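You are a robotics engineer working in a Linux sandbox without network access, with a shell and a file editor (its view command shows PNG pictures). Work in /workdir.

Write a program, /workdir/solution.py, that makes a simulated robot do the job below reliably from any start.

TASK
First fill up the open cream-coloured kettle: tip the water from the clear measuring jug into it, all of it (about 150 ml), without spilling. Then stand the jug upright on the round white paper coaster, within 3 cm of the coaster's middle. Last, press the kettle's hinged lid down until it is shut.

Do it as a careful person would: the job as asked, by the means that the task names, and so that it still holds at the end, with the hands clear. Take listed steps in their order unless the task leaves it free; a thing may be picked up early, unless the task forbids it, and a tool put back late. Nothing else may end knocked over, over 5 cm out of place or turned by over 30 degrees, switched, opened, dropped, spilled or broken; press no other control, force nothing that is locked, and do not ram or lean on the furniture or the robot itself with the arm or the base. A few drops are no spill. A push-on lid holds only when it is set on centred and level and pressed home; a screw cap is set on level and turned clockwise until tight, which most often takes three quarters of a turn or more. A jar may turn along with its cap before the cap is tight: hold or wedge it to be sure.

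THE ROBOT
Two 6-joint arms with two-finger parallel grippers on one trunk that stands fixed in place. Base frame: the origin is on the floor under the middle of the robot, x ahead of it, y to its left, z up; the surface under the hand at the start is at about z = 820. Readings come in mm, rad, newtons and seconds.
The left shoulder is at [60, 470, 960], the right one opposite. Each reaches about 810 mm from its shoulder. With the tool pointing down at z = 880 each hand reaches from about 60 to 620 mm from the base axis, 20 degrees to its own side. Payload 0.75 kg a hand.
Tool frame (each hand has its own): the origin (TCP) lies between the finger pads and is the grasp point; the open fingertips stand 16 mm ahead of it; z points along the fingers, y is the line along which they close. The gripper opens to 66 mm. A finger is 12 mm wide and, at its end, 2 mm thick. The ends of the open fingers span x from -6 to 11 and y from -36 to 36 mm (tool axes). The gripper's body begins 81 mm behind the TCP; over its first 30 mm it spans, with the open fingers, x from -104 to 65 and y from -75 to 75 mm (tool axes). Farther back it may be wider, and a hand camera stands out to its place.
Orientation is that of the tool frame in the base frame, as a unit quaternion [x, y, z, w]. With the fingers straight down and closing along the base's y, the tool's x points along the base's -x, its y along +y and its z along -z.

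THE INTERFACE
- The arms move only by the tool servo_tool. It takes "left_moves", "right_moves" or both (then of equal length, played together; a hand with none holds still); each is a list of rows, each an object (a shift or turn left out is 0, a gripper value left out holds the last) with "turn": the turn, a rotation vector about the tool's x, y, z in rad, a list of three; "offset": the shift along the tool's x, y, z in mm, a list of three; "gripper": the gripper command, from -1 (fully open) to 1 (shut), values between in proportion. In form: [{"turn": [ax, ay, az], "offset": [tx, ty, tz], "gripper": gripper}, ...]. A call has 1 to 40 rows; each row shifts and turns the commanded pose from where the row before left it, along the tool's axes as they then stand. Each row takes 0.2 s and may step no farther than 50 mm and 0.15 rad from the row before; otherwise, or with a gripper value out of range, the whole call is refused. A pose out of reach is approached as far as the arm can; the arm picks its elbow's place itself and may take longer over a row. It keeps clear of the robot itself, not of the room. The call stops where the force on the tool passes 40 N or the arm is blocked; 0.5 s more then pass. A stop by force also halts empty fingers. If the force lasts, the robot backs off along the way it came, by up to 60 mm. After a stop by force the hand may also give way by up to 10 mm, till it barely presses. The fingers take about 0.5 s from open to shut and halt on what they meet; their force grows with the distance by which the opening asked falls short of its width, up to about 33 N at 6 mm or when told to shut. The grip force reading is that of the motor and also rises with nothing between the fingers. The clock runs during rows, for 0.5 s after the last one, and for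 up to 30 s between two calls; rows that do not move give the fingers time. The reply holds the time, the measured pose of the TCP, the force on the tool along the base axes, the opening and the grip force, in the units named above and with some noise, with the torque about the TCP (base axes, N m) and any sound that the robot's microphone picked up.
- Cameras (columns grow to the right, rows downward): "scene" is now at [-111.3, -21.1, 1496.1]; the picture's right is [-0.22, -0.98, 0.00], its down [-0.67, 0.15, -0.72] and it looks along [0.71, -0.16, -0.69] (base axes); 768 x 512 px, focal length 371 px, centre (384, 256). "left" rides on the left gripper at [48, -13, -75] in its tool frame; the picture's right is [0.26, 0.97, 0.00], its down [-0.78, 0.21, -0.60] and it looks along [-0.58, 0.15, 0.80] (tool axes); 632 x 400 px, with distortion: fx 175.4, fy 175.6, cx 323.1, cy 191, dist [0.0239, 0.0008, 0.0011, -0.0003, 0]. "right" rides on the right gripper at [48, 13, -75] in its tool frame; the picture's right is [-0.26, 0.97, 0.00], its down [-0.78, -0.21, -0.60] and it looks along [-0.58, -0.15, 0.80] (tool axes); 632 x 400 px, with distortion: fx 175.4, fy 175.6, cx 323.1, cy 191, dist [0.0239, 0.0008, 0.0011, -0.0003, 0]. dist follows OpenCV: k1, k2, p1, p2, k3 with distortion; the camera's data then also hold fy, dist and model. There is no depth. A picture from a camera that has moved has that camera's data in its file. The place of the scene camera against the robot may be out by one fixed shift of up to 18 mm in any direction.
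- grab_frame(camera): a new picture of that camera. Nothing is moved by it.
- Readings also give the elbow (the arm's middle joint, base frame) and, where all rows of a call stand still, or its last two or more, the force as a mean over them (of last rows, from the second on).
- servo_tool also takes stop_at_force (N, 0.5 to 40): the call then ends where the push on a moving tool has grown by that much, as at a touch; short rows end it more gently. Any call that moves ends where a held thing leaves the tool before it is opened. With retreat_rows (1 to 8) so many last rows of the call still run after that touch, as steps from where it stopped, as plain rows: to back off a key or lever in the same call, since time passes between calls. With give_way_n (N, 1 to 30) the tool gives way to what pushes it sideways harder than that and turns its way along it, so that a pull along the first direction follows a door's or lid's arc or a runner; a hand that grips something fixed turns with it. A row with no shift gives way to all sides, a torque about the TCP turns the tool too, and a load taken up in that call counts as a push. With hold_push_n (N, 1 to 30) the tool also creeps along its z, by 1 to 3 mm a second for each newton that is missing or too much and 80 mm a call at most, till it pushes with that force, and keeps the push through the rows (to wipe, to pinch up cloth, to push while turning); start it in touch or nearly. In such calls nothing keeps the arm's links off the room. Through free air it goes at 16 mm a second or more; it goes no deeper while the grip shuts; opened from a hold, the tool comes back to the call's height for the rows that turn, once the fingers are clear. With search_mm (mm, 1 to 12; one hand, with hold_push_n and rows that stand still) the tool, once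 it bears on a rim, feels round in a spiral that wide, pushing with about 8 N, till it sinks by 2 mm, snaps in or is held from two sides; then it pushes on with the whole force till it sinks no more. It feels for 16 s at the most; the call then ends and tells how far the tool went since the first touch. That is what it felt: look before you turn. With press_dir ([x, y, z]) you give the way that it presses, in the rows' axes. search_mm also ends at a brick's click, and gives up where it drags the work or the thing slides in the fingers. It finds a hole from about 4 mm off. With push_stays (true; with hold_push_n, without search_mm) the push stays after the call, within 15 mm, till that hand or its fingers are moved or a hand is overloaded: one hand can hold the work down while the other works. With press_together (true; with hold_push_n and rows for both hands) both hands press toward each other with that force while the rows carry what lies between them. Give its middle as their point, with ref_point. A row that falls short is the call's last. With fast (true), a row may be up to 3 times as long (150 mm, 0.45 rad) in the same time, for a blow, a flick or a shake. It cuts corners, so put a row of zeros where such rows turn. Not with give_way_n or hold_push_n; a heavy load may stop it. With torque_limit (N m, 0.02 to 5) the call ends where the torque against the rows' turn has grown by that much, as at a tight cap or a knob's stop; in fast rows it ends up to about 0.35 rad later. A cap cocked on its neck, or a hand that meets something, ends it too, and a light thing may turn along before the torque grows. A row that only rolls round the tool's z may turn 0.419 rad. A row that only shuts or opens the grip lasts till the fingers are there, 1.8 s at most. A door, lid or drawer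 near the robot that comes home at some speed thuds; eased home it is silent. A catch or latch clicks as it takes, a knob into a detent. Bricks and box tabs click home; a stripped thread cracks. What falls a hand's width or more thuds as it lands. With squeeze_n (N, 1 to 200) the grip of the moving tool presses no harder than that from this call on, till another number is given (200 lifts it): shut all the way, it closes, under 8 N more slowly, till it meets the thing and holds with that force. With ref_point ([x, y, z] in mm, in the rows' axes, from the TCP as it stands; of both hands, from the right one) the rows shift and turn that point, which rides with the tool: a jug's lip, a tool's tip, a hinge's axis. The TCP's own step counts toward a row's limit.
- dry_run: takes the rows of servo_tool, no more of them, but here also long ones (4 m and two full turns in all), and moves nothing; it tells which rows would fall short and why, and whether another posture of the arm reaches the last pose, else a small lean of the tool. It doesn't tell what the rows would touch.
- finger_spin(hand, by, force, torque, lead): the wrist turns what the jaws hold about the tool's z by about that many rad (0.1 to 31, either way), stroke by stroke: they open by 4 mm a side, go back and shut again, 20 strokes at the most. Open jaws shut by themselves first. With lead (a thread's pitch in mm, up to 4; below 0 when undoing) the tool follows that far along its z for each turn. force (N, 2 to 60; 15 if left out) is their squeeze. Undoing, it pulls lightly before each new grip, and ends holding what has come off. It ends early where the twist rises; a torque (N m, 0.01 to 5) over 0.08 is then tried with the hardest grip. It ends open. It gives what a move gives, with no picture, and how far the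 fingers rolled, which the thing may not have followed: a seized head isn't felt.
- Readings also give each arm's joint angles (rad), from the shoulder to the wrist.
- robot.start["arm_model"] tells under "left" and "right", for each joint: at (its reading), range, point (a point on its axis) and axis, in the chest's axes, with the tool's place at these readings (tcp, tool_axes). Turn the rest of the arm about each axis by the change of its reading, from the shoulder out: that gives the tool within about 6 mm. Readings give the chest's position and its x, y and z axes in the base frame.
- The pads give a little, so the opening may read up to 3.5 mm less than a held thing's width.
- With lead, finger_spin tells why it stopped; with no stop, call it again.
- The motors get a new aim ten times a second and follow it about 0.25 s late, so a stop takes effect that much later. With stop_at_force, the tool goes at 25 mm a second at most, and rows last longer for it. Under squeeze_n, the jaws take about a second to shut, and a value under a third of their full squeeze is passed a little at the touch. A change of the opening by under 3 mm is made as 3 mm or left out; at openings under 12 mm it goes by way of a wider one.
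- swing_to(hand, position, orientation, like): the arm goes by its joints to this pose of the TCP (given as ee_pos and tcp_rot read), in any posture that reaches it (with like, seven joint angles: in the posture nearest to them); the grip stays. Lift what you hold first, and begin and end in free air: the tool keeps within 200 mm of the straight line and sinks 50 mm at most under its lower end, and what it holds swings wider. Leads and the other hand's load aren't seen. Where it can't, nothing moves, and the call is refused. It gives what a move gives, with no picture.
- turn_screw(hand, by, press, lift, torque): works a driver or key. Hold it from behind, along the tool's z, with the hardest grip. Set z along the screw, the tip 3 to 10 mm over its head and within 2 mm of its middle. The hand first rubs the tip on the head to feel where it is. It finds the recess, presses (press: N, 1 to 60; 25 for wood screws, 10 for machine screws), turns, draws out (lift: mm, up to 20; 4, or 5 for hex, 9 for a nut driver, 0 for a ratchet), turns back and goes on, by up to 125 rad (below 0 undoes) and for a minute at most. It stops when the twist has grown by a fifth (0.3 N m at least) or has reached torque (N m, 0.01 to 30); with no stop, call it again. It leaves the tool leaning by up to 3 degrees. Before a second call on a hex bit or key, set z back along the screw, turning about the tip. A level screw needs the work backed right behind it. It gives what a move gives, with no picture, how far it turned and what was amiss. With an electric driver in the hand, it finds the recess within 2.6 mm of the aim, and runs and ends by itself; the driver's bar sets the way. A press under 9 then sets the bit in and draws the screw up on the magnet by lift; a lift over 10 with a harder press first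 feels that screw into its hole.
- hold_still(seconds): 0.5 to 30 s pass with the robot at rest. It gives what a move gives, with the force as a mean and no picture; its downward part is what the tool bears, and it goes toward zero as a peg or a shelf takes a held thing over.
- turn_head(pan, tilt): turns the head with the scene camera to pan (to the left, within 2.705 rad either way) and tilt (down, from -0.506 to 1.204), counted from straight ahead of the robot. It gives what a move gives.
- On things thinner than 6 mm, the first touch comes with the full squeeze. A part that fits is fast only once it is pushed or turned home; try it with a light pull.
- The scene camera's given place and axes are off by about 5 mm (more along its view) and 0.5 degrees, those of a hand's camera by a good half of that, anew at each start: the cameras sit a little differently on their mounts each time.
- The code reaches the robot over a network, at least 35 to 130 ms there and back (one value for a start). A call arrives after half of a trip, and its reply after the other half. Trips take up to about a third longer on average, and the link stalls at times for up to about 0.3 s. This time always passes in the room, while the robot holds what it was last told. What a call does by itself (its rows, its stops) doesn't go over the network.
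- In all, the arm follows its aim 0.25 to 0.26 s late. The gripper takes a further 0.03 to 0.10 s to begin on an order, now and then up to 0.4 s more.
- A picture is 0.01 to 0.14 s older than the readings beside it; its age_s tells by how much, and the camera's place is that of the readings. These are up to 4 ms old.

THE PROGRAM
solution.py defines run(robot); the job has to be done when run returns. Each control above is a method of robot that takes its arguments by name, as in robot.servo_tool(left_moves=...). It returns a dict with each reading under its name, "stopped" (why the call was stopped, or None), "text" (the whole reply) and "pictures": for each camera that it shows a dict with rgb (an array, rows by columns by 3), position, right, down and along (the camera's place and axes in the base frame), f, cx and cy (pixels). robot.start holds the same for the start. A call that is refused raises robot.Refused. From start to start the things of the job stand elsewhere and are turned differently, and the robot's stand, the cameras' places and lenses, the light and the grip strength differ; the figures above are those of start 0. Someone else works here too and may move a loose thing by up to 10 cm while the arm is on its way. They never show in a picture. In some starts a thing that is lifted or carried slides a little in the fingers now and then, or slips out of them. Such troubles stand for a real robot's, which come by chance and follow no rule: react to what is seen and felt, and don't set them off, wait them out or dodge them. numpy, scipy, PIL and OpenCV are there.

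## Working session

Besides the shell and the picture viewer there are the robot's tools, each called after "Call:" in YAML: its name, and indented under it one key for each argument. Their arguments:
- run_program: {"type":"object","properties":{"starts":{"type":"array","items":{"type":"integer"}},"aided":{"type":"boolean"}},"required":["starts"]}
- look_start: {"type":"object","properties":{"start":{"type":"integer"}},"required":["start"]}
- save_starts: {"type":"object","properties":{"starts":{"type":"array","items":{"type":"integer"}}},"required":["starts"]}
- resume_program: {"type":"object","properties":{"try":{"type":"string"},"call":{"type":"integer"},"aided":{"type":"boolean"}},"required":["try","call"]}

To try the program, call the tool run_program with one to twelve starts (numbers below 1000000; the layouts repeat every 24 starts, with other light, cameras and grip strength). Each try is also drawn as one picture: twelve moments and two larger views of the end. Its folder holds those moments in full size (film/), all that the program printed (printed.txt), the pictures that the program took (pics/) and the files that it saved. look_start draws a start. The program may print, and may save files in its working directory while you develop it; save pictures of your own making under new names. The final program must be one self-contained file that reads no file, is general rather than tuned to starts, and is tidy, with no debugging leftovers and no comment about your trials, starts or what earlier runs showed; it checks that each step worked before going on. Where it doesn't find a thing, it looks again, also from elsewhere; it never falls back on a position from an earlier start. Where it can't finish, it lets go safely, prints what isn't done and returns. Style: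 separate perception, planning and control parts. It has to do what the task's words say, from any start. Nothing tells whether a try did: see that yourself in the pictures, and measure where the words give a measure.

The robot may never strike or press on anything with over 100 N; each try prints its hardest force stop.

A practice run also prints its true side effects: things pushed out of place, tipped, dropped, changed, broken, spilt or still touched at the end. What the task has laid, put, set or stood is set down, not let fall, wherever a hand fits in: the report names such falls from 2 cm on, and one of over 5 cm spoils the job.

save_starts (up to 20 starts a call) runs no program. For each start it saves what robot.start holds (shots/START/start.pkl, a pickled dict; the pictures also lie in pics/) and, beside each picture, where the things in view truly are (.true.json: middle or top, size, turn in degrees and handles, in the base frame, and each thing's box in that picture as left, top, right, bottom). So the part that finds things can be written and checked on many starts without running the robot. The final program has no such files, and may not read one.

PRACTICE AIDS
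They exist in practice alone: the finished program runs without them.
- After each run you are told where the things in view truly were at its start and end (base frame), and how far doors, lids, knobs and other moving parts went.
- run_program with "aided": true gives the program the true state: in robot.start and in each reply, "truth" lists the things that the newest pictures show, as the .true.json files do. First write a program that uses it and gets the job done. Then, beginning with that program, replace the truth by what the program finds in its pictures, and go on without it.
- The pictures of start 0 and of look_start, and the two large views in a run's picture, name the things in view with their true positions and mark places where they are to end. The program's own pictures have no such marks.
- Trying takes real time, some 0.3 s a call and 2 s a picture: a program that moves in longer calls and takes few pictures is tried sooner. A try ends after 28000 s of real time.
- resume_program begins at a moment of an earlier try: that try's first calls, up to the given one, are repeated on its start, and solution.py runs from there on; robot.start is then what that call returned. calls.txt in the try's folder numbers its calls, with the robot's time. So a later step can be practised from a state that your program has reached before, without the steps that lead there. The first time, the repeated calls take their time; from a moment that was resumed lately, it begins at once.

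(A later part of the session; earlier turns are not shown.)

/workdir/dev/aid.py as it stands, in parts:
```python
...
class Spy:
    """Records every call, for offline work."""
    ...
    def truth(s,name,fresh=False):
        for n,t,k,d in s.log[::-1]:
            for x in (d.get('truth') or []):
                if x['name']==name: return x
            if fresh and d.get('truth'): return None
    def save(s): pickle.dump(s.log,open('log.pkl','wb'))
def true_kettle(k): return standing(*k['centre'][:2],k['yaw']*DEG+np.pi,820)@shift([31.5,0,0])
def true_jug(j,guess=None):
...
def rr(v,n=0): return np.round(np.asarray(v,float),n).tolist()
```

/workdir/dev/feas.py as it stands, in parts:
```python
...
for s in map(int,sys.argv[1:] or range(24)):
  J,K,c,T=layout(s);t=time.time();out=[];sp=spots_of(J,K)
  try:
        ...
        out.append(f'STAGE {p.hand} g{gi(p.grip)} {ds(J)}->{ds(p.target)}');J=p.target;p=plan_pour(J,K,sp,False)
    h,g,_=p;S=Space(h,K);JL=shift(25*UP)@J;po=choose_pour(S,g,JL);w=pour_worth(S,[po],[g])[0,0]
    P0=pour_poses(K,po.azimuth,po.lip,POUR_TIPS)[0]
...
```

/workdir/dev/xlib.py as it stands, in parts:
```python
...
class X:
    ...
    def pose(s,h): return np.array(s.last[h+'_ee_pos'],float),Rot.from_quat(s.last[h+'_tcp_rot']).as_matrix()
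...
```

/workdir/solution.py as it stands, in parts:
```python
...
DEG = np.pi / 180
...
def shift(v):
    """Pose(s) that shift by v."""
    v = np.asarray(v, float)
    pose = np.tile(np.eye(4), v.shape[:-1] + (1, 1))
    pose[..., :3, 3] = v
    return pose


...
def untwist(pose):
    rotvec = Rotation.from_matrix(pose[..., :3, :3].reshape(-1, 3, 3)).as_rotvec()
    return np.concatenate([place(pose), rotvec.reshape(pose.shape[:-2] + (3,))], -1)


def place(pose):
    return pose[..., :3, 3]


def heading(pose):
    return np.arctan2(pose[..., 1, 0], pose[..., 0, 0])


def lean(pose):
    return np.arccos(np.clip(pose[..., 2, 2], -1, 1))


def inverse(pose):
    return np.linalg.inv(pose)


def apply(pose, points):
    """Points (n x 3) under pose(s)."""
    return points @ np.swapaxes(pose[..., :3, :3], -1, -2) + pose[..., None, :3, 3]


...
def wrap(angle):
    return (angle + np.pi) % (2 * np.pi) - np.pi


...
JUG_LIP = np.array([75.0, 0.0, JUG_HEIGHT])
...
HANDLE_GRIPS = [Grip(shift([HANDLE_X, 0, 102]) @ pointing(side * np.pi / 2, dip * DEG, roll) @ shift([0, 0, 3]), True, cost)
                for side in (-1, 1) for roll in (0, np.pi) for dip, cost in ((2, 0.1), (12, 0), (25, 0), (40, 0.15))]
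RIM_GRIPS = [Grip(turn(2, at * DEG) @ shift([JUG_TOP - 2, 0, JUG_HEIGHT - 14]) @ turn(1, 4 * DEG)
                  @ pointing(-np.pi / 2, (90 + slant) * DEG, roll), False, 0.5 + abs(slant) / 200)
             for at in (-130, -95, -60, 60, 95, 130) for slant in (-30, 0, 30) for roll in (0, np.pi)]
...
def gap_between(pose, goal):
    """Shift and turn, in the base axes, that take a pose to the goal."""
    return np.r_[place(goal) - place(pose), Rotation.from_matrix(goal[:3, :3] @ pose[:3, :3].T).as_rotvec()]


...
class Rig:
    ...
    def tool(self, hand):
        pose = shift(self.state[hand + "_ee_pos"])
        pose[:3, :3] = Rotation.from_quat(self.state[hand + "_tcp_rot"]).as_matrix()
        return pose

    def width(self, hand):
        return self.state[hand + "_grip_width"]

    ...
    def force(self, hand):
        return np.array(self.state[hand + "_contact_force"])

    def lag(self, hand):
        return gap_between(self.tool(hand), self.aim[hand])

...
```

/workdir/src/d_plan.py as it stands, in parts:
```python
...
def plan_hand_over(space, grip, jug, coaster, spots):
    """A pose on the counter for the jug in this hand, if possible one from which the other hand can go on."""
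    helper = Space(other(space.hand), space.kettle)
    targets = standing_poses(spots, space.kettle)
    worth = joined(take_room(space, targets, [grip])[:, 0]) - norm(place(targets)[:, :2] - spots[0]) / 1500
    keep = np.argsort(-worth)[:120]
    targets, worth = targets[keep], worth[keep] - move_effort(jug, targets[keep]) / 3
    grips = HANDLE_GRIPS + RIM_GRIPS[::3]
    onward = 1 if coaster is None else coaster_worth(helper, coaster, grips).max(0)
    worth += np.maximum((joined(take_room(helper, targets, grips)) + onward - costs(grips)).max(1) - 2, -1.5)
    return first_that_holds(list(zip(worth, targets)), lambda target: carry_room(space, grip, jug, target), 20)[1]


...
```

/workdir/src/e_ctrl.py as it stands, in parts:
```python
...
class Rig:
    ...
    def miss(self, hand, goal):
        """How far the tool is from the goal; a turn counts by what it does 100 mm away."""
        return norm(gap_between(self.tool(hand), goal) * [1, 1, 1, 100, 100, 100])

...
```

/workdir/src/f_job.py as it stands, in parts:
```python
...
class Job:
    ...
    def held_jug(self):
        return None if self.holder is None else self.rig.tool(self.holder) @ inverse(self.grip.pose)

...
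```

```bash
cd /workdir && cat > dev/trace.py <<'E'


# ---- development tracing (not part of the final program)
_run=run; _S={}
def _d6(v): return rr(np.asarray(v)*[1,1,1,57.3,57.3,57.3],1)
def _wrap(cls,name,before=None,after=None):
    f=getattr(cls,name)
    def g(self,*a,**k):
        if before: before(self,*a,**k)
        r=f(self,*a,**k)
        if after: after(self,r,*a,**k)
        return r
    setattr(cls,name,g)
def _n(): return len(_S['spy'].log)-1
def _pose(P): return None if P is None else rr(np.r_[place(P)[:2],heading(P)/DEG])
for _m in ('fill_kettle','stand_jug_on_coaster','shut_lid','reach_for_jug','take','put','touch_down','let_go','pour','put_aside','recover','carry','travel','withdraw'):
    def _b(self,*a,_m=_m,**k):
        _S['spy'].tag=_m; ex=''
        if _m=='take': ex=a[0]+' g%s'%[i for i,g in enumerate(HANDLE_GRIPS+RIM_GRIPS) if g is a[1]]
        if _m=='put': ex=_pose(a[0])
        if _m=='pour': ex=(rr(wrap(a[0].azimuth-heading(self.world.kettle))/DEG),rr(a[0].lip),rr(a[0].margin))
        if _m=='travel':
            if self.rig.miss(a[0],a[1])<25: return
            ex=(a[0],rr(place(a[1])),rr(a[1][:3,2],2))
        print(f'[{_n()} t{self.rig.state["clock"]}] {_m}',ex)
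    if hasattr(Job,_m): _wrap(Job,_m,_b)
def _af(self,r,hand,path,*a,**k):
    goal=np.reshape(path,(-1,4,4))[-1]
    print(f'      {_n()} follow {hand} err',_d6(gap_between(goal,self.tool(hand))),'lag',rr(self.lag(hand)[:3]),'F',rr(self.force(hand)),'w',self.width(hand))
_wrap(Rig,'follow',None,_af)
def _ap(self,r,hand,aims,*a,**k):
    if len(aims)<=4 and _S['spy'].tag in('touch_down','shut_lid','let_go','take'): print(f'      {_n()} play {hand} z {place(self.tool(hand))[2]:.1f} lag',rr(self.lag(hand)[:3]),'F',rr(self.force(hand)),'w',self.width(hand))
_wrap(Rig,'play',None,_ap)
_locate=locate
def locate(views,looks,pose,pivot,doubt,solids=()):
    f=_locate(views,looks,pose,pivot,doubt,solids); p=inverse(pose)@shift(pivot)
    _S.setdefault('fits',[]).append((_n(),[v.pose for v in views],'jug' if looks is JUG_LOOKS else 'kettle',pose,f.pose,f.quality))
    print(f'      {_n()} locate {"jug" if looks is JUG_LOOKS else "kettle"} x{len(views)} q{f.quality:.2f}',_d6(gap_between(pose@p,f.pose@p)))
    return f
def _truth(self,*a,**k):
    spy=_S['spy']; j=spy.truth('measuring jug')
    if j is None or self.holder is None: return
    Jb=self.held_jug(); Jt=true_jug(j,Jb); Kt=true_kettle(spy.truth('kettle')); K=self.world.kettle
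    if spy.tag in('pour','carry','travel') and lean(Jb)>0.5:
        lb,lt=(apply(inverse(k)@J,JUG_LIP[None])[0] for k,J in((K,Jb),(Kt,Jt)))
        print('        TRUE lip',rr(lt),'believed',rr(lb),'tip',rr(lean(Jt)/DEG),rr(lean(Jb)/DEG))
    else: print('        TRUE jug-belief',_d6(gap_between(Jb,Jt)),'z',rr(place(Jt)[2]-820,1),'tilt',rr(lean(Jt)/DEG))
_wrap(Job,'watch_held_jug',None,_truth)
def _cg(self,r):
    print('        grip',_d6(untwist(self.grip.pose)*[1,1,1,0,0,0])[:3],'w',self.rig.width(self.holder)); _truth(self)
_wrap(Job,'check_grip',None,_cg)
def _up(self,r,*a,**k):
    spy=_S['spy']; out=''
    if spy.truth('kettle'):
        c=spy.truth('right coaster'); out=('TRUE',_pose(true_kettle(spy.truth('kettle'))),_pose(true_jug(spy.truth('measuring jug'))),c and rr(c['top'][:2]))
    print(f'    {_n()} world K',_pose(self.kettle),'J',_pose(self.jug),'C',_pose(self.coaster),'CHANGED' if r else '',*out)
_wrap(World,'update',None,_up)
def run(robot):
    _S['spy']=spy=Spy(robot)
    try: _run(spy)
    finally:
        spy.save(); pickle.dump(_S.get('fits'),open('fits.pkl','wb'))
E
cat > build.sh <<'E'
#!/bin/sh
cd /workdir
if [ "$1" = dev ]; then cat src/[a-z]_*.py dev/aid.py dev/trace.py > solution.py; else cat src/[a-z]_*.py > solution.py; fi
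python3 -m py_compile solution.py && rm -rf __pycache__
E
chmod +x build.sh; ./build.sh dev; sed -i 's/JL=shift(25\*UP)@J/JL=shift(LIFT*UP)@J/; s/sp=spots_of(J,K)/v=View(vis.load(s)[0]["pictures"]["scene"]);j=stood(v,JUG_LOOKS,J,(),(12,12,0,.03)).pose;sp=free_spots(v,bare_counter(v,place(j)-[0,120,0]),j,shift(c))+place(J)-place(j);out.append(str(len(sp)))/' dev/feas.py; cd dev;  OMP_NUM_THREADS=1 OPENBLAS_NUM_THREADS=1 python3 feas.py
```

```text
0 26 | pour right g1 take 1.2 w0.86 m20 route 1.7 | ValueError('operands could not be broadcast together with shapes (427,2) (3,) ') 1.7
1 30 | pour right g1 take 1.0 w1.00 m29 route 1.4 | ValueError('operands could not be broadcast together with shapes (590,2) (3,) ') 1.8
2 20 | pour left g1 take 1.2 w1.00 m29 route 1.5 | coaster ([479.0, 226.0], 0) 2.3
3 17 | pour left g1 take 1.2 w0.80 m19 route 1.5 | coaster ([585.0, 259.0], 0) 2.0
4 16 | pour right g1 take 1.2 w1.00 m29 route 1.4 | ValueError('operands could not be broadcast together with shapes (299,2) (3,) ') 1.8
5 14 | pour left g1 take 0.7 w0.68 m17 route 1.0 | coaster ([596.0, 175.0], 10) 2.4
6 22 | pour left g2 take 0.4 w0.93 m24 route 1.5 | coaster ([594.0, 316.0], 0) 2.0
7 22 | pour right g1 take 1.2 w0.80 m19 route 1.5 | ValueError('operands could not be broadcast together with shapes (473,2) (3,) ') 1.4
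8 22 | STAGE right g1 ([329.0, 132.0], 90)->([289.0, 133.0], 135) | pour left g9 take 1.2 w0.83 m29 route 1.1 | coaster ([542.0, 169.0], -90) 3.6
9 30 | pour left g1 take 1.2 w0.96 m24 route 1.3 | coaster ([566.0, 258.0], 0) 2.0
10 25 | pour right g1 take 1.2 w0.80 m19 route 1.3 | ValueError('operands could not be broadcast together with shapes (359,2) (3,) ') 1.7
11 24 | pour left g2 take 0.7 w0.76 m29 route 1.0 | coaster ([555.0, 167.0], 20) 2.2
12 29 | STAGE left g1 ([452.0, 142.0], 90)->([452.0, 141.0], 0) | pour right g9 take 1.2 w1.00 m29 route 1.6 | ValueError('operands could not be broadcast together with shapes (666,2) (3,) ') 2.8
13 13 | STAGE left g1 ([447.0, 208.0], 90)->([407.0, 168.0], 90) | pour right g1 take 0.7 w1.00 m29 route 1.4 | ValueError('operands could not be broadcast together with shapes (229,2) (3,) ') 2.9
14 30 | STAGE left g37 ([519.0, 94.0], 90)->([439.0, 134.0], 165) | pour left g8 take 0.9 w0.98 m31 route 0.9 | coaster ([664.0, 221.0], -80) 3.4
15 30 | pour left g1 take 1.2 w0.80 m19 route 1.3 | coaster ([595.0, 344.0], 0) 2.1
16 22 | pour right g1 take 1.2 w1.00 m29 route 1.4 | ValueError('operands could not be broadcast together with shapes (402,2) (3,) ') 1.9
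17 14 | pour left g0 take 1.1 w0.96 m24 route 1.5 | coaster ([495.0, 175.0], 0) 2.1
18 16 | STAGE left g36 ([422.0, 138.0], 90)->([422.0, 138.0], 75) | pour left g1 take 0.9 w0.86 m20 route 1.4 | coaster ([570.0, 162.0], 0) 2.8
19 29 | STAGE left g1 ([492.0, 202.0], 90)->([372.0, 162.0], 90) | pour right g1 take 1.0 w0.98 m26 route 1.4 | ValueError('operands could not be broadcast together with shapes (522,2) (3,) ') 2.9
20 30 | pour left g1 take 1.2 w0.95 m29 route 1.1 | coaster ([602.0, 335.0], 0) 2.1
21 30 | pour right g1 take 1.2 w1.00 m29 route 1.5 | ValueError('operands could not be broadcast together with shapes (676,2) (3,) ') 1.7
22 24 | pour right g2 take 0.7 w1.00 m29 route 1.7 | ValueError('operands could not be broadcast together with shapes (422,2) (3,) ') 1.8
23 24 | pour right g1 take 0.8 w1.00 m29 route 1.3 | ValueError('operands could not be broadcast together with shapes (438,2) (3,) ') 1.9
```

```bash
cd /workdir && sed -i 's/norm(place(targets)\[:, :2\] - spots\[0\])/norm(place(targets) - spots[0])/' src/d_plan.py && ./build.sh dev && cd dev && OMP_NUM_THREADS=1 OPENBLAS_NUM_THREADS=1 python3 feas.py 0 1 4 7 10 12 13 16 19 21 22 23
```

```text
0 26 | pour right g1 take 1.2 w0.86 m20 route 1.7 | down ([370.0, 156.0], 90) | left g1 ([661.0, 212.0], 90) 1.8
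1 30 | pour right g1 take 1.0 w1.00 m29 route 1.4 | down ([467.0, 32.0], 75) | left g1 ([716.0, 202.0], 80) 2.2
4 16 | pour right g1 take 1.2 w1.00 m29 route 1.4 | down ([361.0, 124.0], 90) | left g1 ([662.0, 180.0], 80) 2.1
7 22 | pour right g1 take 1.2 w0.80 m19 route 1.5 | down ([325.0, 42.0], 75) | left g1 ([571.0, 193.0], 70) 1.9
10 25 | pour right g1 take 1.2 w0.80 m19 route 1.3 | down ([407.0, 116.0], 90) | left g1 ([600.0, 250.0], 90) 1.9
12 29 | STAGE left g1 ([452.0, 142.0], 90)->([452.0, 141.0], 0) | pour right g9 take 1.2 w1.00 m29 route 1.6 | down ([452.0, 141.0], 0) | left g1 ([735.0, 217.0], 10) 2.9
13 13 | STAGE left g1 ([447.0, 208.0], 90)->([407.0, 168.0], 90) | pour right g1 take 0.7 w1.00 m29 route 1.4 | down ([407.0, 168.0], 90) | left g1 ([611.0, 250.0], 90) 3.2
16 22 | pour right g1 take 1.2 w1.00 m29 route 1.4 | down ([300.0, 158.0], 90) | left g1 ([624.0, 272.0], 90) 2.3
19 29 | STAGE left g1 ([492.0, 202.0], 90)->([372.0, 162.0], 90) | pour right g1 take 1.0 w0.98 m26 route 1.4 | down ([372.0, 162.0], 90) | left g1 ([600.0, 250.0], 90) 3.1
21 30 | pour right g1 take 1.2 w1.00 m29 route 1.5 | down ([490.0, 111.0], 90) | left g1 ([625.0, 280.0], 90) 2.4
22 24 | pour right g2 take 0.7 w1.00 m29 route 1.7 | down ([277.0, 144.0], 105) | left g1 ([482.0, 206.0], 90) 2.1
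23 24 | pour right g1 take 0.8 w1.00 m29 route 1.3 | down ([367.0, 151.0], 90) | left g1 ([600.0, 250.0], 90) 2.3
```

Call:
run_program:
  starts: [2,4]
  aided: true

```text
start 2: the program ran to its end; ended at 123 s after 68 calls; force stops 0; side effects: none; picture: runs/010_start2/film.png
truly, at the start (base frame, mm): measuring jug middle [270.0, 165.0, 892.0], turned -90.0 degrees; kettle middle [377.0, -82.0, 918.0], turned 19.0 degrees; right coaster top [479.0, 226.0, 820.0], turned 112.0 degrees; kettle lid middle [397.0, -74.0, 1076.0], turned to 81.8 degrees (shut 0.0, open 82.0); cleaning cloth middle [347.0, 398.0, 823.0], its own corners [[237.0, 513.0, 823.0], [231.0, 295.0, 823.0], [451.0, 288.0, 823.0], [457.0, 506.0, 823.0]], 100% lying open; mug middle [530.0, 490.0, 867.0], turned -20.0 degrees; mirror cloth middle [347.0, 658.0, 823.0], its own corners [[237.0, 773.0, 823.0], [230.0, 556.0, 823.0], [450.0, 548.0, 823.0], [457.0, 765.0, 823.0]], 100% lying open; spent reed middle [650.0, -452.0, 917.0], turned -90.0 degrees
truly, at the end (base frame, mm): measuring jug middle [469.0, 223.0, 893.0], turned -167.0 degrees; kettle middle [377.0, -82.0, 918.0], turned 19.0 degrees; kettle lid middle [350.0, -90.0, 1019.0], turned to -0.0 degrees (shut 0.0, open 82.0); cleaning cloth middle [347.0, 398.0, 823.0], its own corners [[237.0, 513.0, 823.0], [231.0, 295.0, 823.0], [451.0, 288.0, 823.0], [457.0, 506.0, 823.0]], 100% lying open; mug middle [530.0, 490.0, 867.0], turned -20.0 degrees; mirror cloth middle [347.0, 658.0, 823.0], its own corners [[237.0, 773.0, 823.0], [230.0, 556.0, 823.0], [450.0, 548.0, 823.0], [457.0, 765.0, 823.0]], 100% lying open; spent reed middle [650.0, -452.0, 917.0], turned -90.0 degrees; kettle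 switch middle [431.0, -166.0, 842.0], turned to 0.0 degrees (shut 0.0, open 14.0)
truly, parts that move: kettle lid turns from 0 (shut) to 82 (open) degrees: 81.8 at the start, -0 to 81.8 on the way, -0 at the end; kettle switch turns from 0 (shut) to 14 (open) degrees: 0 at the start, 0 to 0 on the way, 0 at the end; hair dryer switch slides from 0 (shut) to 16 (open) mm: -0 at the start, -0 to -0 on the way, -0 at the end; make-up mirror arm turns from 0 (shut) to 60 (open) degrees: 60 at the start, 60 to 60 on the way, 60 at the end; make-up mirror turns from 0 (shut) to 35 (open) degrees: -0 at the start, -0 to -0 on the way, -0 at the end; small spray bottle trigger turns from 0 (shut) to 20 (open) degrees: -0 at the start, -0 to -0 on the way, -0 at the end
68.6 tilt 4.0
    50 world K [346.0, -97.0, -162.0] J None C [479.0, 223.0, 0.0]  TRUE [347.0, -92.0, -161.0] [469.0, 249.0, 13.0] [479.0, 226.0]
      50 locate jug x1 q0.48 [-3.6, 10.4, 0.9, 1.5, 0.4, -0.2]
        TRUE jug-belief [-5.9, 5.6, -1.7, 2.2, 0.5, 1.4] z 68.6 tilt 4.0
      51 follow left err [0.4, 1.9, 1.6, 0.5, -0.3, -0.1] lag [2.0, -3.0, 2.0] F [-11.0, 4.0, 5.0] w 3.5
[51 t87.7] touch_down 
      52 follow left err [1.2, -1.4, 0.9, -0.1, -0.1, -0.0] lag [0.0, -1.0, 2.0] F [-7.0, 2.0, 5.0] w 3.5
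      53 play left z 916.6 lag [-0.0, -1.0, -1.0] F [-9.0, 4.0, 8.0] w 3.5
      54 play left z 915.3 lag [-1.0, -0.0, -6.0] F [-11.0, 4.0, 12.0] w 3.5
[54 t91.5] let_go 
      55 play left z 915.3 lag [-1.0, -0.0, -6.0] F [-2.0, -0.0, 2.0] w 30.5
[55 t93.9] withdraw 
      56 follow left err [1.5, -0.9, -13.6, 0.8, 2.0, 0.1] lag [-2.0, 1.0, 7.0] F [11.0, -3.0, -10.0] w 30.5
[56 t96.0] travel ('left', [300.0, 470.0, 1158.0], [-0.01, -0.0, -1.0])
      57 follow left err [3.8, -0.5, -6.7, -0.3, 1.3, -0.2] lag [-4.0, 0.0, 7.0] F [2.0, 0.0, -8.0] w 65.9
[57 t101.1] stand_jug_on_coaster 
    58 world K [346.0, -97.0, -162.0] J [487.0, 222.0, 12.0] C [479.0, 223.0, 0.0]  TRUE [347.0, -92.0, -161.0] [480.0, 226.0, 13.0] [480.0, 226.0]
Done: stand the jug on the coaster
[58 t101.1] shut_lid 
[58 t101.1] travel ('right', [444.0, -105.0, 1154.0], [0.11, 0.41, -0.91])
      59 follow right err [0.1, -0.6, -3.0, -0.8, 0.2, -0.3] lag [-0.0, 1.0, 3.0] F [-23.0, -17.0, -19.0] w 65.9
    60 world K [346.0, -97.0, -162.0] J [487.0, 223.0, 12.0] C [479.0, 223.0, 0.0]  TRUE [347.0, -92.0, -161.0] [480.0, 226.0, 13.0] [480.0, 226.0]
      61 locate kettle x1 q0.58 [-1.6, 5.3, -9.2, 1.2, 0.4, 1.8]
      63 follow right err [4.0, 1.8, -16.0, -1.7, 1.2, -0.2] lag [-5.0, -3.0, 21.0] F [23.0, 19.0, 11.0] w 0.0
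      64 follow right err [1.2, 0.5, -0.4, 0.2, -0.0, -0.3] lag [-6.0, -4.0, 22.0] F [13.0, 10.0, 2.0] w 0.0
      65 follow right err [-1.9, -3.0, 10.3, 0.2, -0.8, 0.1] lag [-4.0, -1.0, 11.0] F [14.0, 13.0, 6.0] w 0.0
     NOTE 66 None ['heard: click']
      66 follow right err [1.1, -1.7, 11.1, 0.5, -1.2, -0.2] lag [-1.0, 2.0, -11.0] F [2.0, -2.0, 20.0] w 0.0
      67 follow right err [-0.4, -2.1, -3.6, -0.7, -0.4, -0.2] lag [0.0, 2.0, 4.0] F [-11.0, -12.0, -10.0] w 0.0
[67 t119.2] travel ('right', [300.0, -470.0, 1158.0], [-0.01, 0.0, -1.0])
      68 follow right err [4.8, -0.5, -2.8, 0.0, 0.5, 0.2] lag [-5.0, 1.0, 3.0] F [13.0, 0.0, 9.0] w 65.8
Done: shut the lid

start 4: the program ran to its end; ended at 156 s after 93 calls; force stops 0; side effects: none; picture: runs/010_start4/film.png
truly, at the start (base frame, mm): measuring jug middle [361.0, 112.0, 892.0], turned -90.0 degrees; kettle middle [407.0, -145.0, 918.0], turned 44.0 degrees; right coaster top [662.0, 180.0, 820.0], turned -148.0 degrees; kettle lid middle [422.0, -130.0, 1076.0], turned to 81.8 degrees (shut 0.0, open 82.0); cleaning cloth middle [447.0, 348.0, 823.0], its own corners [[337.0, 463.0, 823.0], [331.0, 245.0, 823.0], [551.0, 238.0, 823.0], [557.0, 456.0, 823.0]], 100% lying open; mirror cloth middle [447.0, 608.0, 823.0], its own corners [[337.0, 723.0, 823.0], [330.0, 506.0, 823.0], [550.0, 498.0, 823.0], [557.0, 715.0, 823.0]], 100% lying open; mug middle [630.0, 440.0, 867.0], turned -20.0 degrees
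truly, at the end (base frame, mm): measuring jug middle [651.0, 166.0, 893.0], turned -99.0 degrees; kettle middle [407.0, -145.0, 918.0], turned 44.0 degrees; kettle lid middle [386.0, -164.0, 1019.0], turned to -0.0 degrees (shut 0.0, open 82.0); cleaning cloth middle [447.0, 348.0, 823.0], its own corners [[337.0, 463.0, 823.0], [331.0, 245.0, 823.0], [551.0, 238.0, 823.0], [557.0, 456.0, 823.0]], 100% lying open; mirror cloth middle [447.0, 608.0, 823.0], its own corners [[337.0, 723.0, 823.0], [330.0, 506.0, 823.0], [550.0, 498.0, 823.0], [557.0, 715.0, 823.0]], 100% lying open; mug middle [630.0, 440.0, 867.0], turned -20.0 degrees
truly, parts that move: kettle lid turns from 0 (shut) to 82 (open) degrees: 81.8 at the start, -0 to 82 on the way, -0 at the end; kettle switch turns from 0 (shut) to 14 (open) degrees: 0 at the start, 0 to 0 on the way, 0 at the end; make-up mirror arm turns from 0 (shut) to 60 (open) degrees: 60 at the start, 60 to 60 on the way, 60 at the end; make-up mirror turns from 0 (shut) to 35 (open) degrees: -0 at the start, -0 to -0 on the way, -0 at the end; top linen drawer slides from 0 (shut) to 360 (open) mm: 0 at the start, 0 to 0 on the way, 0 at the end; small spray bottle trigger turns from 0 (shut) to 20 (open) degrees: -0 at the start, -0 to -0 on the way, -0 at the end; hair dryer switch slides from 0 (shut) to 16 (open) mm: -0 at the start, -0 to -0 on the way, -0 at the end
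0, -136.0] [653.0, 170.0, 82.0] [662.0, 180.0]
      74 locate jug x1 q0.51 [2.9, -0.6, 5.4, 0.1, -0.5, 0.0]
        TRUE jug-belief [-13.0, 10.0, 1.0, 1.1, -0.0, 0.9] z 64.4 tilt 1.0
      75 follow left err [3.1, 0.0, 6.3, 0.0, -0.6, -0.4] lag [-0.0, 1.0, 2.0] F [1.0, -3.0, 3.0] w 5.5
      76 follow left err [0.9, 2.2, -1.7, -0.1, 0.1, -0.2] lag [-1.0, -1.0, 4.0] F [1.0, 2.0, 3.0] w 5.5
[76 t120.7] touch_down 
      77 follow left err [0.1, 0.0, -1.7, 0.5, 0.3, 0.1] lag [-1.0, -1.0, 5.0] F [-6.0, 7.0, 4.0] w 5.5
      78 play left z 918.6 lag [-1.0, -1.0, 2.0] F [4.0, -1.0, 4.0] w 5.5
      79 play left z 916.7 lag [-1.0, 0.0, -2.0] F [-6.0, 5.0, 7.0] w 5.5
[79 t124.3] let_go 
      80 play left z 912.1 lag [-1.0, -0.0, 3.0] F [-2.0, 2.0, 4.0] w 29.7
[80 t126.0] withdraw 
      81 follow left err [0.9, 2.6, -25.7, 1.4, 1.5, -0.0] lag [-1.0, -3.0, 28.0] F [15.0, -14.0, -10.0] w 29.7
[81 t128.2] travel ('left', [300.0, 470.0, 1158.0], [-0.01, 0.0, -1.0])
      82 follow left err [5.0, -0.4, -3.1, 0.3, 0.3, 0.0] lag [-5.0, 0.0, 3.0] F [12.0, -1.0, 8.0] w 65.5
[82 t134.8] stand_jug_on_coaster 
    83 world K [385.0, -181.0, -137.0] J [662.0, 168.0, 81.0] C [669.0, 165.0, 0.0]  TRUE [384.0, -167.0, -136.0] [653.0, 177.0, 81.0] [662.0, 180.0]
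Done: stand the jug on the coaster
[83 t134.8] shut_lid 
[83 t134.8] travel ('right', [469.0, -139.0, 1154.0], [0.42, 0.0, -0.91])
      84 follow right err [-1.8, 0.9, -3.3, -0.8, 0.3, 0.3] lag [2.0, -1.0, 3.0] F [-15.0, -16.0, -13.0] w 66.0
    85 world K [385.0, -181.0, -136.0] J [661.0, 168.0, 82.0] C [669.0, 165.0, 0.0]  TRUE [384.0, -167.0, -136.0] [653.0, 177.0, 81.0] [662.0, 180.0]
      86 locate kettle x1 q0.56 [7.3, 11.8, -23.0, 3.8, 0.5, 1.5]
      88 follow right err [4.3, 1.5, -18.4, -1.8, 1.5, -0.4] lag [-3.0, -4.0, 21.0] F [18.0, 19.0, 9.0] w 0.0
      89 follow right err [0.3, 0.8, 0.2, 0.4, 0.1, 0.1] lag [-3.0, -4.0, 21.0] F [17.0, 18.0, 9.0] w 0.0
      90 follow right err [-0.4, -1.9, 9.4, 0.7, -0.5, 0.3] lag [-3.0, -3.0, 11.0] F [12.0, 12.0, 5.0] w 0.0
     NOTE 91 None ['heard: click']
      91 follow right err [1.5, -0.4, 21.6, 1.0, -2.5, 0.5] lag [-1.0, 0.0, -22.0] F [-2.0, 2.0, 31.0] w 0.0
      92 follow right err [-1.0, -0.6, -1.8, -0.6, -0.1, 0.2] lag [1.0, 1.0, 2.0] F [-10.0, -8.0, -8.0] w 0.0
[92 t152.8] travel ('right', [300.0, -470.0, 1159.0], [-0.01, 0.0, -1.0])
      93 follow right err [4.2, 0.2, -6.4, -0.5, 1.2, -0.1] lag [-4.0, -0.0, 6.0] F [4.0, -0.0, -5.0] w 66.0
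Done: shut the lid
```

```bash
cd /workdir && cut -c1-170 runs/010_start2/printed.txt | head -105
```

```text
[0 t0.0] fill_kettle 
    1 world K [355.0, -96.0, -162.0] J [281.0, 178.0, 91.0] C [488.0, 222.0, 0.0] CHANGED TRUE [347.0, -92.0, -161.0] [270.0, 176.0, 90.0] [479.0, 226.0]
[1 t0.0] reach_for_jug 
[1 t0.0] travel ('left', [208.0, 84.0, 935.0], [0.98, 0.02, -0.21])
      2 follow left err [3.2, -0.2, 2.1, -0.0, -0.3, 0.5] lag [-3.0, 0.0, -2.0] F [-0.0, -3.0, 6.0] w 30.0
    3 world K [355.0, -96.0, -162.0] J [280.0, 179.0, 91.0] C [489.0, 222.0, 0.0]  TRUE [347.0, -92.0, -161.0] [270.0, 176.0, 90.0] [479.0, 226.0]
      4 locate jug x1 q0.56 [-11.5, -1.6, 0.2, 1.6, -0.6, 0.5]
[4 t7.0] travel ('left', [218.0, 83.0, 991.0], [0.98, 0.03, -0.21])
      5 follow left err [0.4, 0.2, -0.6, -0.1, -0.1, 0.0] lag [-0.0, -0.0, 1.0] F [2.0, -2.0, 5.0] w 30.0
    6 world K [346.0, -97.0, -162.0] J [273.0, 177.0, 91.0] C [480.0, 221.0, 0.0]  TRUE [347.0, -92.0, -161.0] [270.0, 176.0, 90.0] [479.0, 226.0]
      7 locate jug x1 q0.56 [-3.0, -3.0, -4.2, 1.6, -2.5, 1.8]
[7 t11.1] take left g[1]
      8 follow left err [2.6, 2.5, -0.5, 0.8, -0.1, 0.0] lag [-3.0, -3.0, 1.0] F [4.0, 12.0, 4.0] w 30.0
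      9 locate jug x1 q0.57 [0.8, 0.7, 1.4, 0.8, 1.1, -0.1]
      10 play left z 927.5 lag [-1.0, -2.0, 2.0] F [-1.0, 2.0, 4.0] w 30.0
      10 follow left err [-2.4, -0.6, -0.7, -0.2, -0.4, -0.0] lag [-1.0, -2.0, 2.0] F [-1.0, 2.0, 4.0] w 30.0
      11 locate jug x1 q0.55 [0.8, 1.7, 2.7, -0.5, 0.4, -0.4]
      12 follow left err [-0.1, -0.9, -0.0, 0.1, 0.0, -0.1] lag [-0.0, -1.0, 2.0] F [-1.0, -3.0, 3.0] w 30.0
      13 locate jug x1 q0.51 [-2.2, 2.3, 1.4, 0.1, -0.7, -0.7]
      14 play left z 915.9 lag [-1.0, -1.0, 2.0] F [-0.0, 3.0, 4.0] w 5.5
      15 locate jug x1 q0.44 [0.5, -1.4, 1.6, -1.2, -0.4, 0.8]
        grip [-94.6, -9.9, 94.3] w 5.5
        TRUE jug-belief [-2.1, 1.8, 1.1, 2.2, -0.0, -1.5] z 0.7 tilt 1.0
      16 follow left err [0.4, 1.4, -20.3, 1.3, 0.7, -0.0] lag [-1.0, -3.0, 22.0] F [1.0, -1.0, -13.0] w 5.5
      17 play left z 955.8 lag [-1.0, -2.0, 22.0] F [3.0, 1.0, -13.0] w 5.5
      17 follow left err [0.1, -0.5, -0.1, 0.0, 0.3, 0.2] lag [-1.0, -2.0, 22.0] F [3.0, 1.0, -13.0] w 5.5
      18 locate jug x1 q0.44 [-0.3, -0.2, -0.7, -0.3, -0.6, 1.2]
        grip [-94.5, -10.2, 95.0] w 5.5
        TRUE jug-belief [-1.6, 0.7, 0.2, 1.2, -0.3, -1.6] z 38.4 tilt 1.0
    19 world K [346.0, -97.0, -162.0] J None C [480.0, 221.0, 0.0]  TRUE [347.0, -92.0, -161.0] [268.0, 173.0, 92.0] [479.0, 226.0]
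[19 t23.3] pour (160.0, [15.0, -5.0, 238.0], 29.0)
[19 t23.3] carry 
      20 follow left err [-2.8, -6.8, -22.1, 1.9, 0.1, 0.5] lag [2.0, 5.0, 35.0] F [-1.0, -3.0, -12.0] w 5.5
      21 locate jug x1 q0.46 [1.0, -3.0, -1.9, -0.3, -2.0, 1.0]
        grip [-92.5, -7.9, 96.9] w 5.5
        TRUE jug-belief [-9.9, 4.8, 3.1, 3.1, 3.2, -2.5] z 182.7 tilt 9.0
    22 world K [346.0, -97.0, -162.0] J None C [480.0, 222.0, 0.0]  TRUE [347.0, -92.0, -161.0] [250.0, 5.0, 60.0] [479.0, 226.0]
[22 t27.8] travel ('right', [283.0, -379.0, 1059.0], [-0.12, 0.97, -0.2])
      23 follow right err [3.8, -1.4, -3.1, 0.0, 0.2, 0.2] lag [-4.0, 1.0, 3.0] F [13.0, -4.0, -2.0] w 65.9
    24 world K [346.0, -97.0, -162.0] J None C [480.0, 222.0, 0.0]  TRUE [347.0, -92.0, -161.0] [250.0, 4.0, 60.0] [479.0, 226.0]
      25 locate kettle x1 q0.66 [2.4, 5.1, 13.5, 1.5, -3.5, -1.7]
      25 locate jug x2 q0.55 [-3.5, -4.8, 6.1, 1.0, 2.8, -1.0]
        TRUE jug-belief [-3.0, 8.3, -3.3, 1.9, 0.3, -1.5] z 186.6 tilt 9.0
      26 follow left err [2.9, -2.3, 7.6, 0.0, -0.5, -0.2] lag [-1.0, 9.0, 23.0] F [5.0, -14.0, 2.0] w 3.6
    27 world K [346.0, -97.0, -162.0] J None C [479.0, 222.0, 0.0]  TRUE [347.0, -92.0, -161.0] [236.0, -81.0, -4.0] [479.0, 226.0]
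      28 locate kettle x1 q0.66 [-0.6, 0.3, 0.6, -0.1, -0.1, -0.2]
      28 locate jug x2 q0.45 [5.7, 12.2, -0.9, 1.2, -1.8, -1.4]
        TRUE lip [11.0, -1.0, 278.0] believed [4.0, -9.0, 277.0] tip 41.0 43.0
      29 follow left err [-3.8, 6.7, 9.1, -0.7, -0.6, -0.3] lag [3.0, 2.0, 14.0] F [-8.0, 15.0, -8.0] w 3.6
    30 world K [346.0, -97.0, -162.0] J None C [479.0, 222.0, 0.0]  TRUE [347.0, -92.0, -161.0] [229.0, -86.0, -6.0] [479.0, 226.0]
      31 locate kettle x1 q0.73 [-1.1, -0.5, -0.7, 0.2, -0.0, -0.2]
      31 locate jug x2 q0.50 [-0.1, -1.3, -3.3, 0.3, -0.9, -1.3]
        TRUE lip [22.0, -0.0, 266.0] believed [17.0, -7.0, 262.0] tip 54.0 56.0
      32 follow left err [0.9, -0.2, -0.4, 0.1, -0.1, -0.1] lag [2.0, 2.0, 14.0] F [-10.0, 15.0, -8.0] w 3.6
    33 world K [346.0, -97.0, -162.0] J None C [479.0, 223.0, 0.0]  TRUE [347.0, -92.0, -161.0] [241.0, -93.0, -7.0] [479.0, 226.0]
      34 locate kettle x1 q0.70 [-0.5, 1.0, 0.5, -0.2, -0.0, -0.1]
      34 locate jug x2 q0.50 [3.4, -2.2, 0.6, 0.1, -0.3, -1.7]
        TRUE lip [20.0, 5.0, 247.0] believed [12.0, 1.0, 245.0] tip 66.0 68.0
      35 follow left err [-0.2, -0.4, 1.7, -0.2, -0.1, 0.0] lag [2.0, 2.0, 13.0] F [-10.0, 15.0, -7.0] w 3.6
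    36 world K [346.0, -97.0, -162.0] J None C [479.0, 222.0, 0.0]  TRUE [347.0, -92.0, -161.0] [247.0, -95.0, -13.0] [479.0, 226.0]
      37 locate kettle x1 q0.69 [1.3, -0.1, 0.1, 0.0, 0.1, 0.2]
      37 locate jug x2 q0.49 [-2.0, -1.8, 0.1, 0.1, -0.2, -0.3]
        TRUE lip [20.0, -7.0, 242.0] believed [17.0, -3.0, 240.0] tip 77.0 78.0
      38 follow left err [-0.0, 0.3, 2.4, -0.1, 0.1, 0.3] lag [2.0, 2.0, 10.0] F [-13.0, 15.0, -8.0] w 3.5
    39 world K [346.0, -97.0, -162.0] J None C [479.0, 222.0, 0.0]  TRUE [347.0, -92.0, -161.0] [256.0, -103.0, -73.0] [479.0, 226.0]
      40 locate kettle x1 q0.71 [-0.3, 0.2, 0.3, -0.0, -0.0, -0.0]
      40 locate jug x2 q0.49 [0.1, -3.0, -0.5, 0.2, -0.0, 0.2]
        TRUE lip [18.0, -5.0, 241.0] believed [16.0, -3.0, 240.0] tip 89.0 90.0
      41 follow left err [-0.7, -0.3, 0.6, -0.1, -0.1, -0.3] lag [3.0, 2.0, 10.0] F [-10.0, 10.0, -4.0] w 3.5
    43 world K [346.0, -97.0, -162.0] J None C [479.0, 223.0, 0.0]  TRUE [347.0, -92.0, -161.0] [263.0, -97.0, -156.0] [479.0, 226.0]
      44 locate kettle x1 q0.70 [-0.7, 0.3, -0.8, 0.1, 0.0, -0.1]
      44 locate jug x2 q0.49 [0.3, -4.2, -2.6, 0.1, -0.5, 0.2]
        TRUE lip [20.0, 3.0, 240.0] believed [16.0, 0.0, 237.0] tip 101.0 102.0
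      45 follow left err [5.4, -5.6, -18.8, 1.9, 1.2, -0.3] lag [-3.0, 7.0, 26.0] F [8.0, -17.0, -1.0] w 3.5
[45 t73.5] travel ('right', [300.0, -470.0, 1158.0], [-0.01, 0.0, -1.0])
      46 follow right err [4.2, -2.0, -7.8, 0.1, 1.2, -0.5] lag [-4.0, 2.0, 8.0] F [2.0, -1.0, -9.0] w 65.9
Done: fill the kettle
[46 t79.7] stand_jug_on_coaster 
    47 world K [346.0, -97.0, -162.0] J None C [479.0, 223.0, 0.0]  TRUE [347.0, -92.0, -161.0] [230.0, -80.0, -0.0] [479.0, 226.0]
[47 t79.7] put [479.0, 223.0, 10.0]
[47 t79.7] carry 
      48 follow left err [-3.6, 4.7, 11.4, -1.3, 0.7, 0.3] lag [2.0, -1.0, 4.0] F [-12.0, 1.0, 2.0] w 3.5
      49 locate jug x1 q0.37 [3.5, 5.6, 3.3, 1.3, -0.4, 1.2]
        grip [-97.0, -12.7, 93.5] w 3.5
        TRUE jug-belief [-9.9, 17.9, -0.8, 3.7, 0.9, 1.2] z 68.6 tilt 4.0
    50 world K [346.0, -97.0, -162.0] J None C [479.0, 223.0, 0.0]  TRUE [347.0, -92.0, -161.0] [469.0, 249.0, 13.0] [479.0, 226.0]
      50 locate jug x1 q0.48 [-3.6, 10.4, 0.9, 1.5, 0.4, -0.2]
        TRUE jug-belief [-5.9, 5.6, -1.7, 2.2, 0.5, 1.4] z 68.6 tilt 4.0
      51 follow left err [0.4, 1.9, 1.6, 0.5, -0.3, -0.1] lag [2.0, -3.0, 2.0] F [-11.0, 4.0, 5.0] w 3.5
[51 t87.7] touch_down 
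      52 follow left err [1.2, -1.4, 0.9, -0.1, -0.1, -0.0] lag [0.0, -1.0, 2.0] F [-7.0, 2.0, 5.0] w 3.5
      53 play left z 916.6 lag [-0.0, -1.0, -1.0] F [-9.0, 4.0, 8.0] w 3.5
      54 play left z 915.3 lag [-1.0, -0.0, -6.0] F [-11.0, 4.0, 12.0] w 3.5
[54 t91.5] let_go 
      55 play left z 915.3 lag [-1.0, -0.0, -6.0] F [-2.0, -0.0, 2.0] w 30.5
[55 t93.9] withdraw 
      56 follow left err [1.5, -0.9, -13.6, 0.8, 2.0, 0.1] lag [-2.0, 1.0, 7.0] F [11.0, -3.0, -10.0] w 30.5
[56 t96.0] travel ('left', [300.0, 470.0, 1158.0], [-0.01, -0.0, -1.0])
      57 follow left err [3.8, -0.5, -6.7, -0.3, 1.3, -0.2] lag [-4.0, 0.0, 7.0] F [2.0, 0.0, -8.0] w 65.9
[57 t101.1] stand_jug_on_coaster 
    58 world K [346.0, -97.0, -162.0] J [487.0, 222.0, 12.0] C [479.0, 223.0, 0.0]  TRUE [347.0, -92.0, -161.0] [480.0, 226.0, 13.0] [480.0, 226.0]
Done: stand the jug on the coaster
[58 t101.1] shut_lid 
[58 t101.1] travel ('right', [444.0, -105.0, 1154.0], [0.11, 0.41, -0.91])
      59 follow right err [0.1, -0.6, -3.0, -0.8, 0.2, -0.3] lag [-0.0, 1.0, 3.0] F [-23.0, -17.0, -19.0] w 65.9
```

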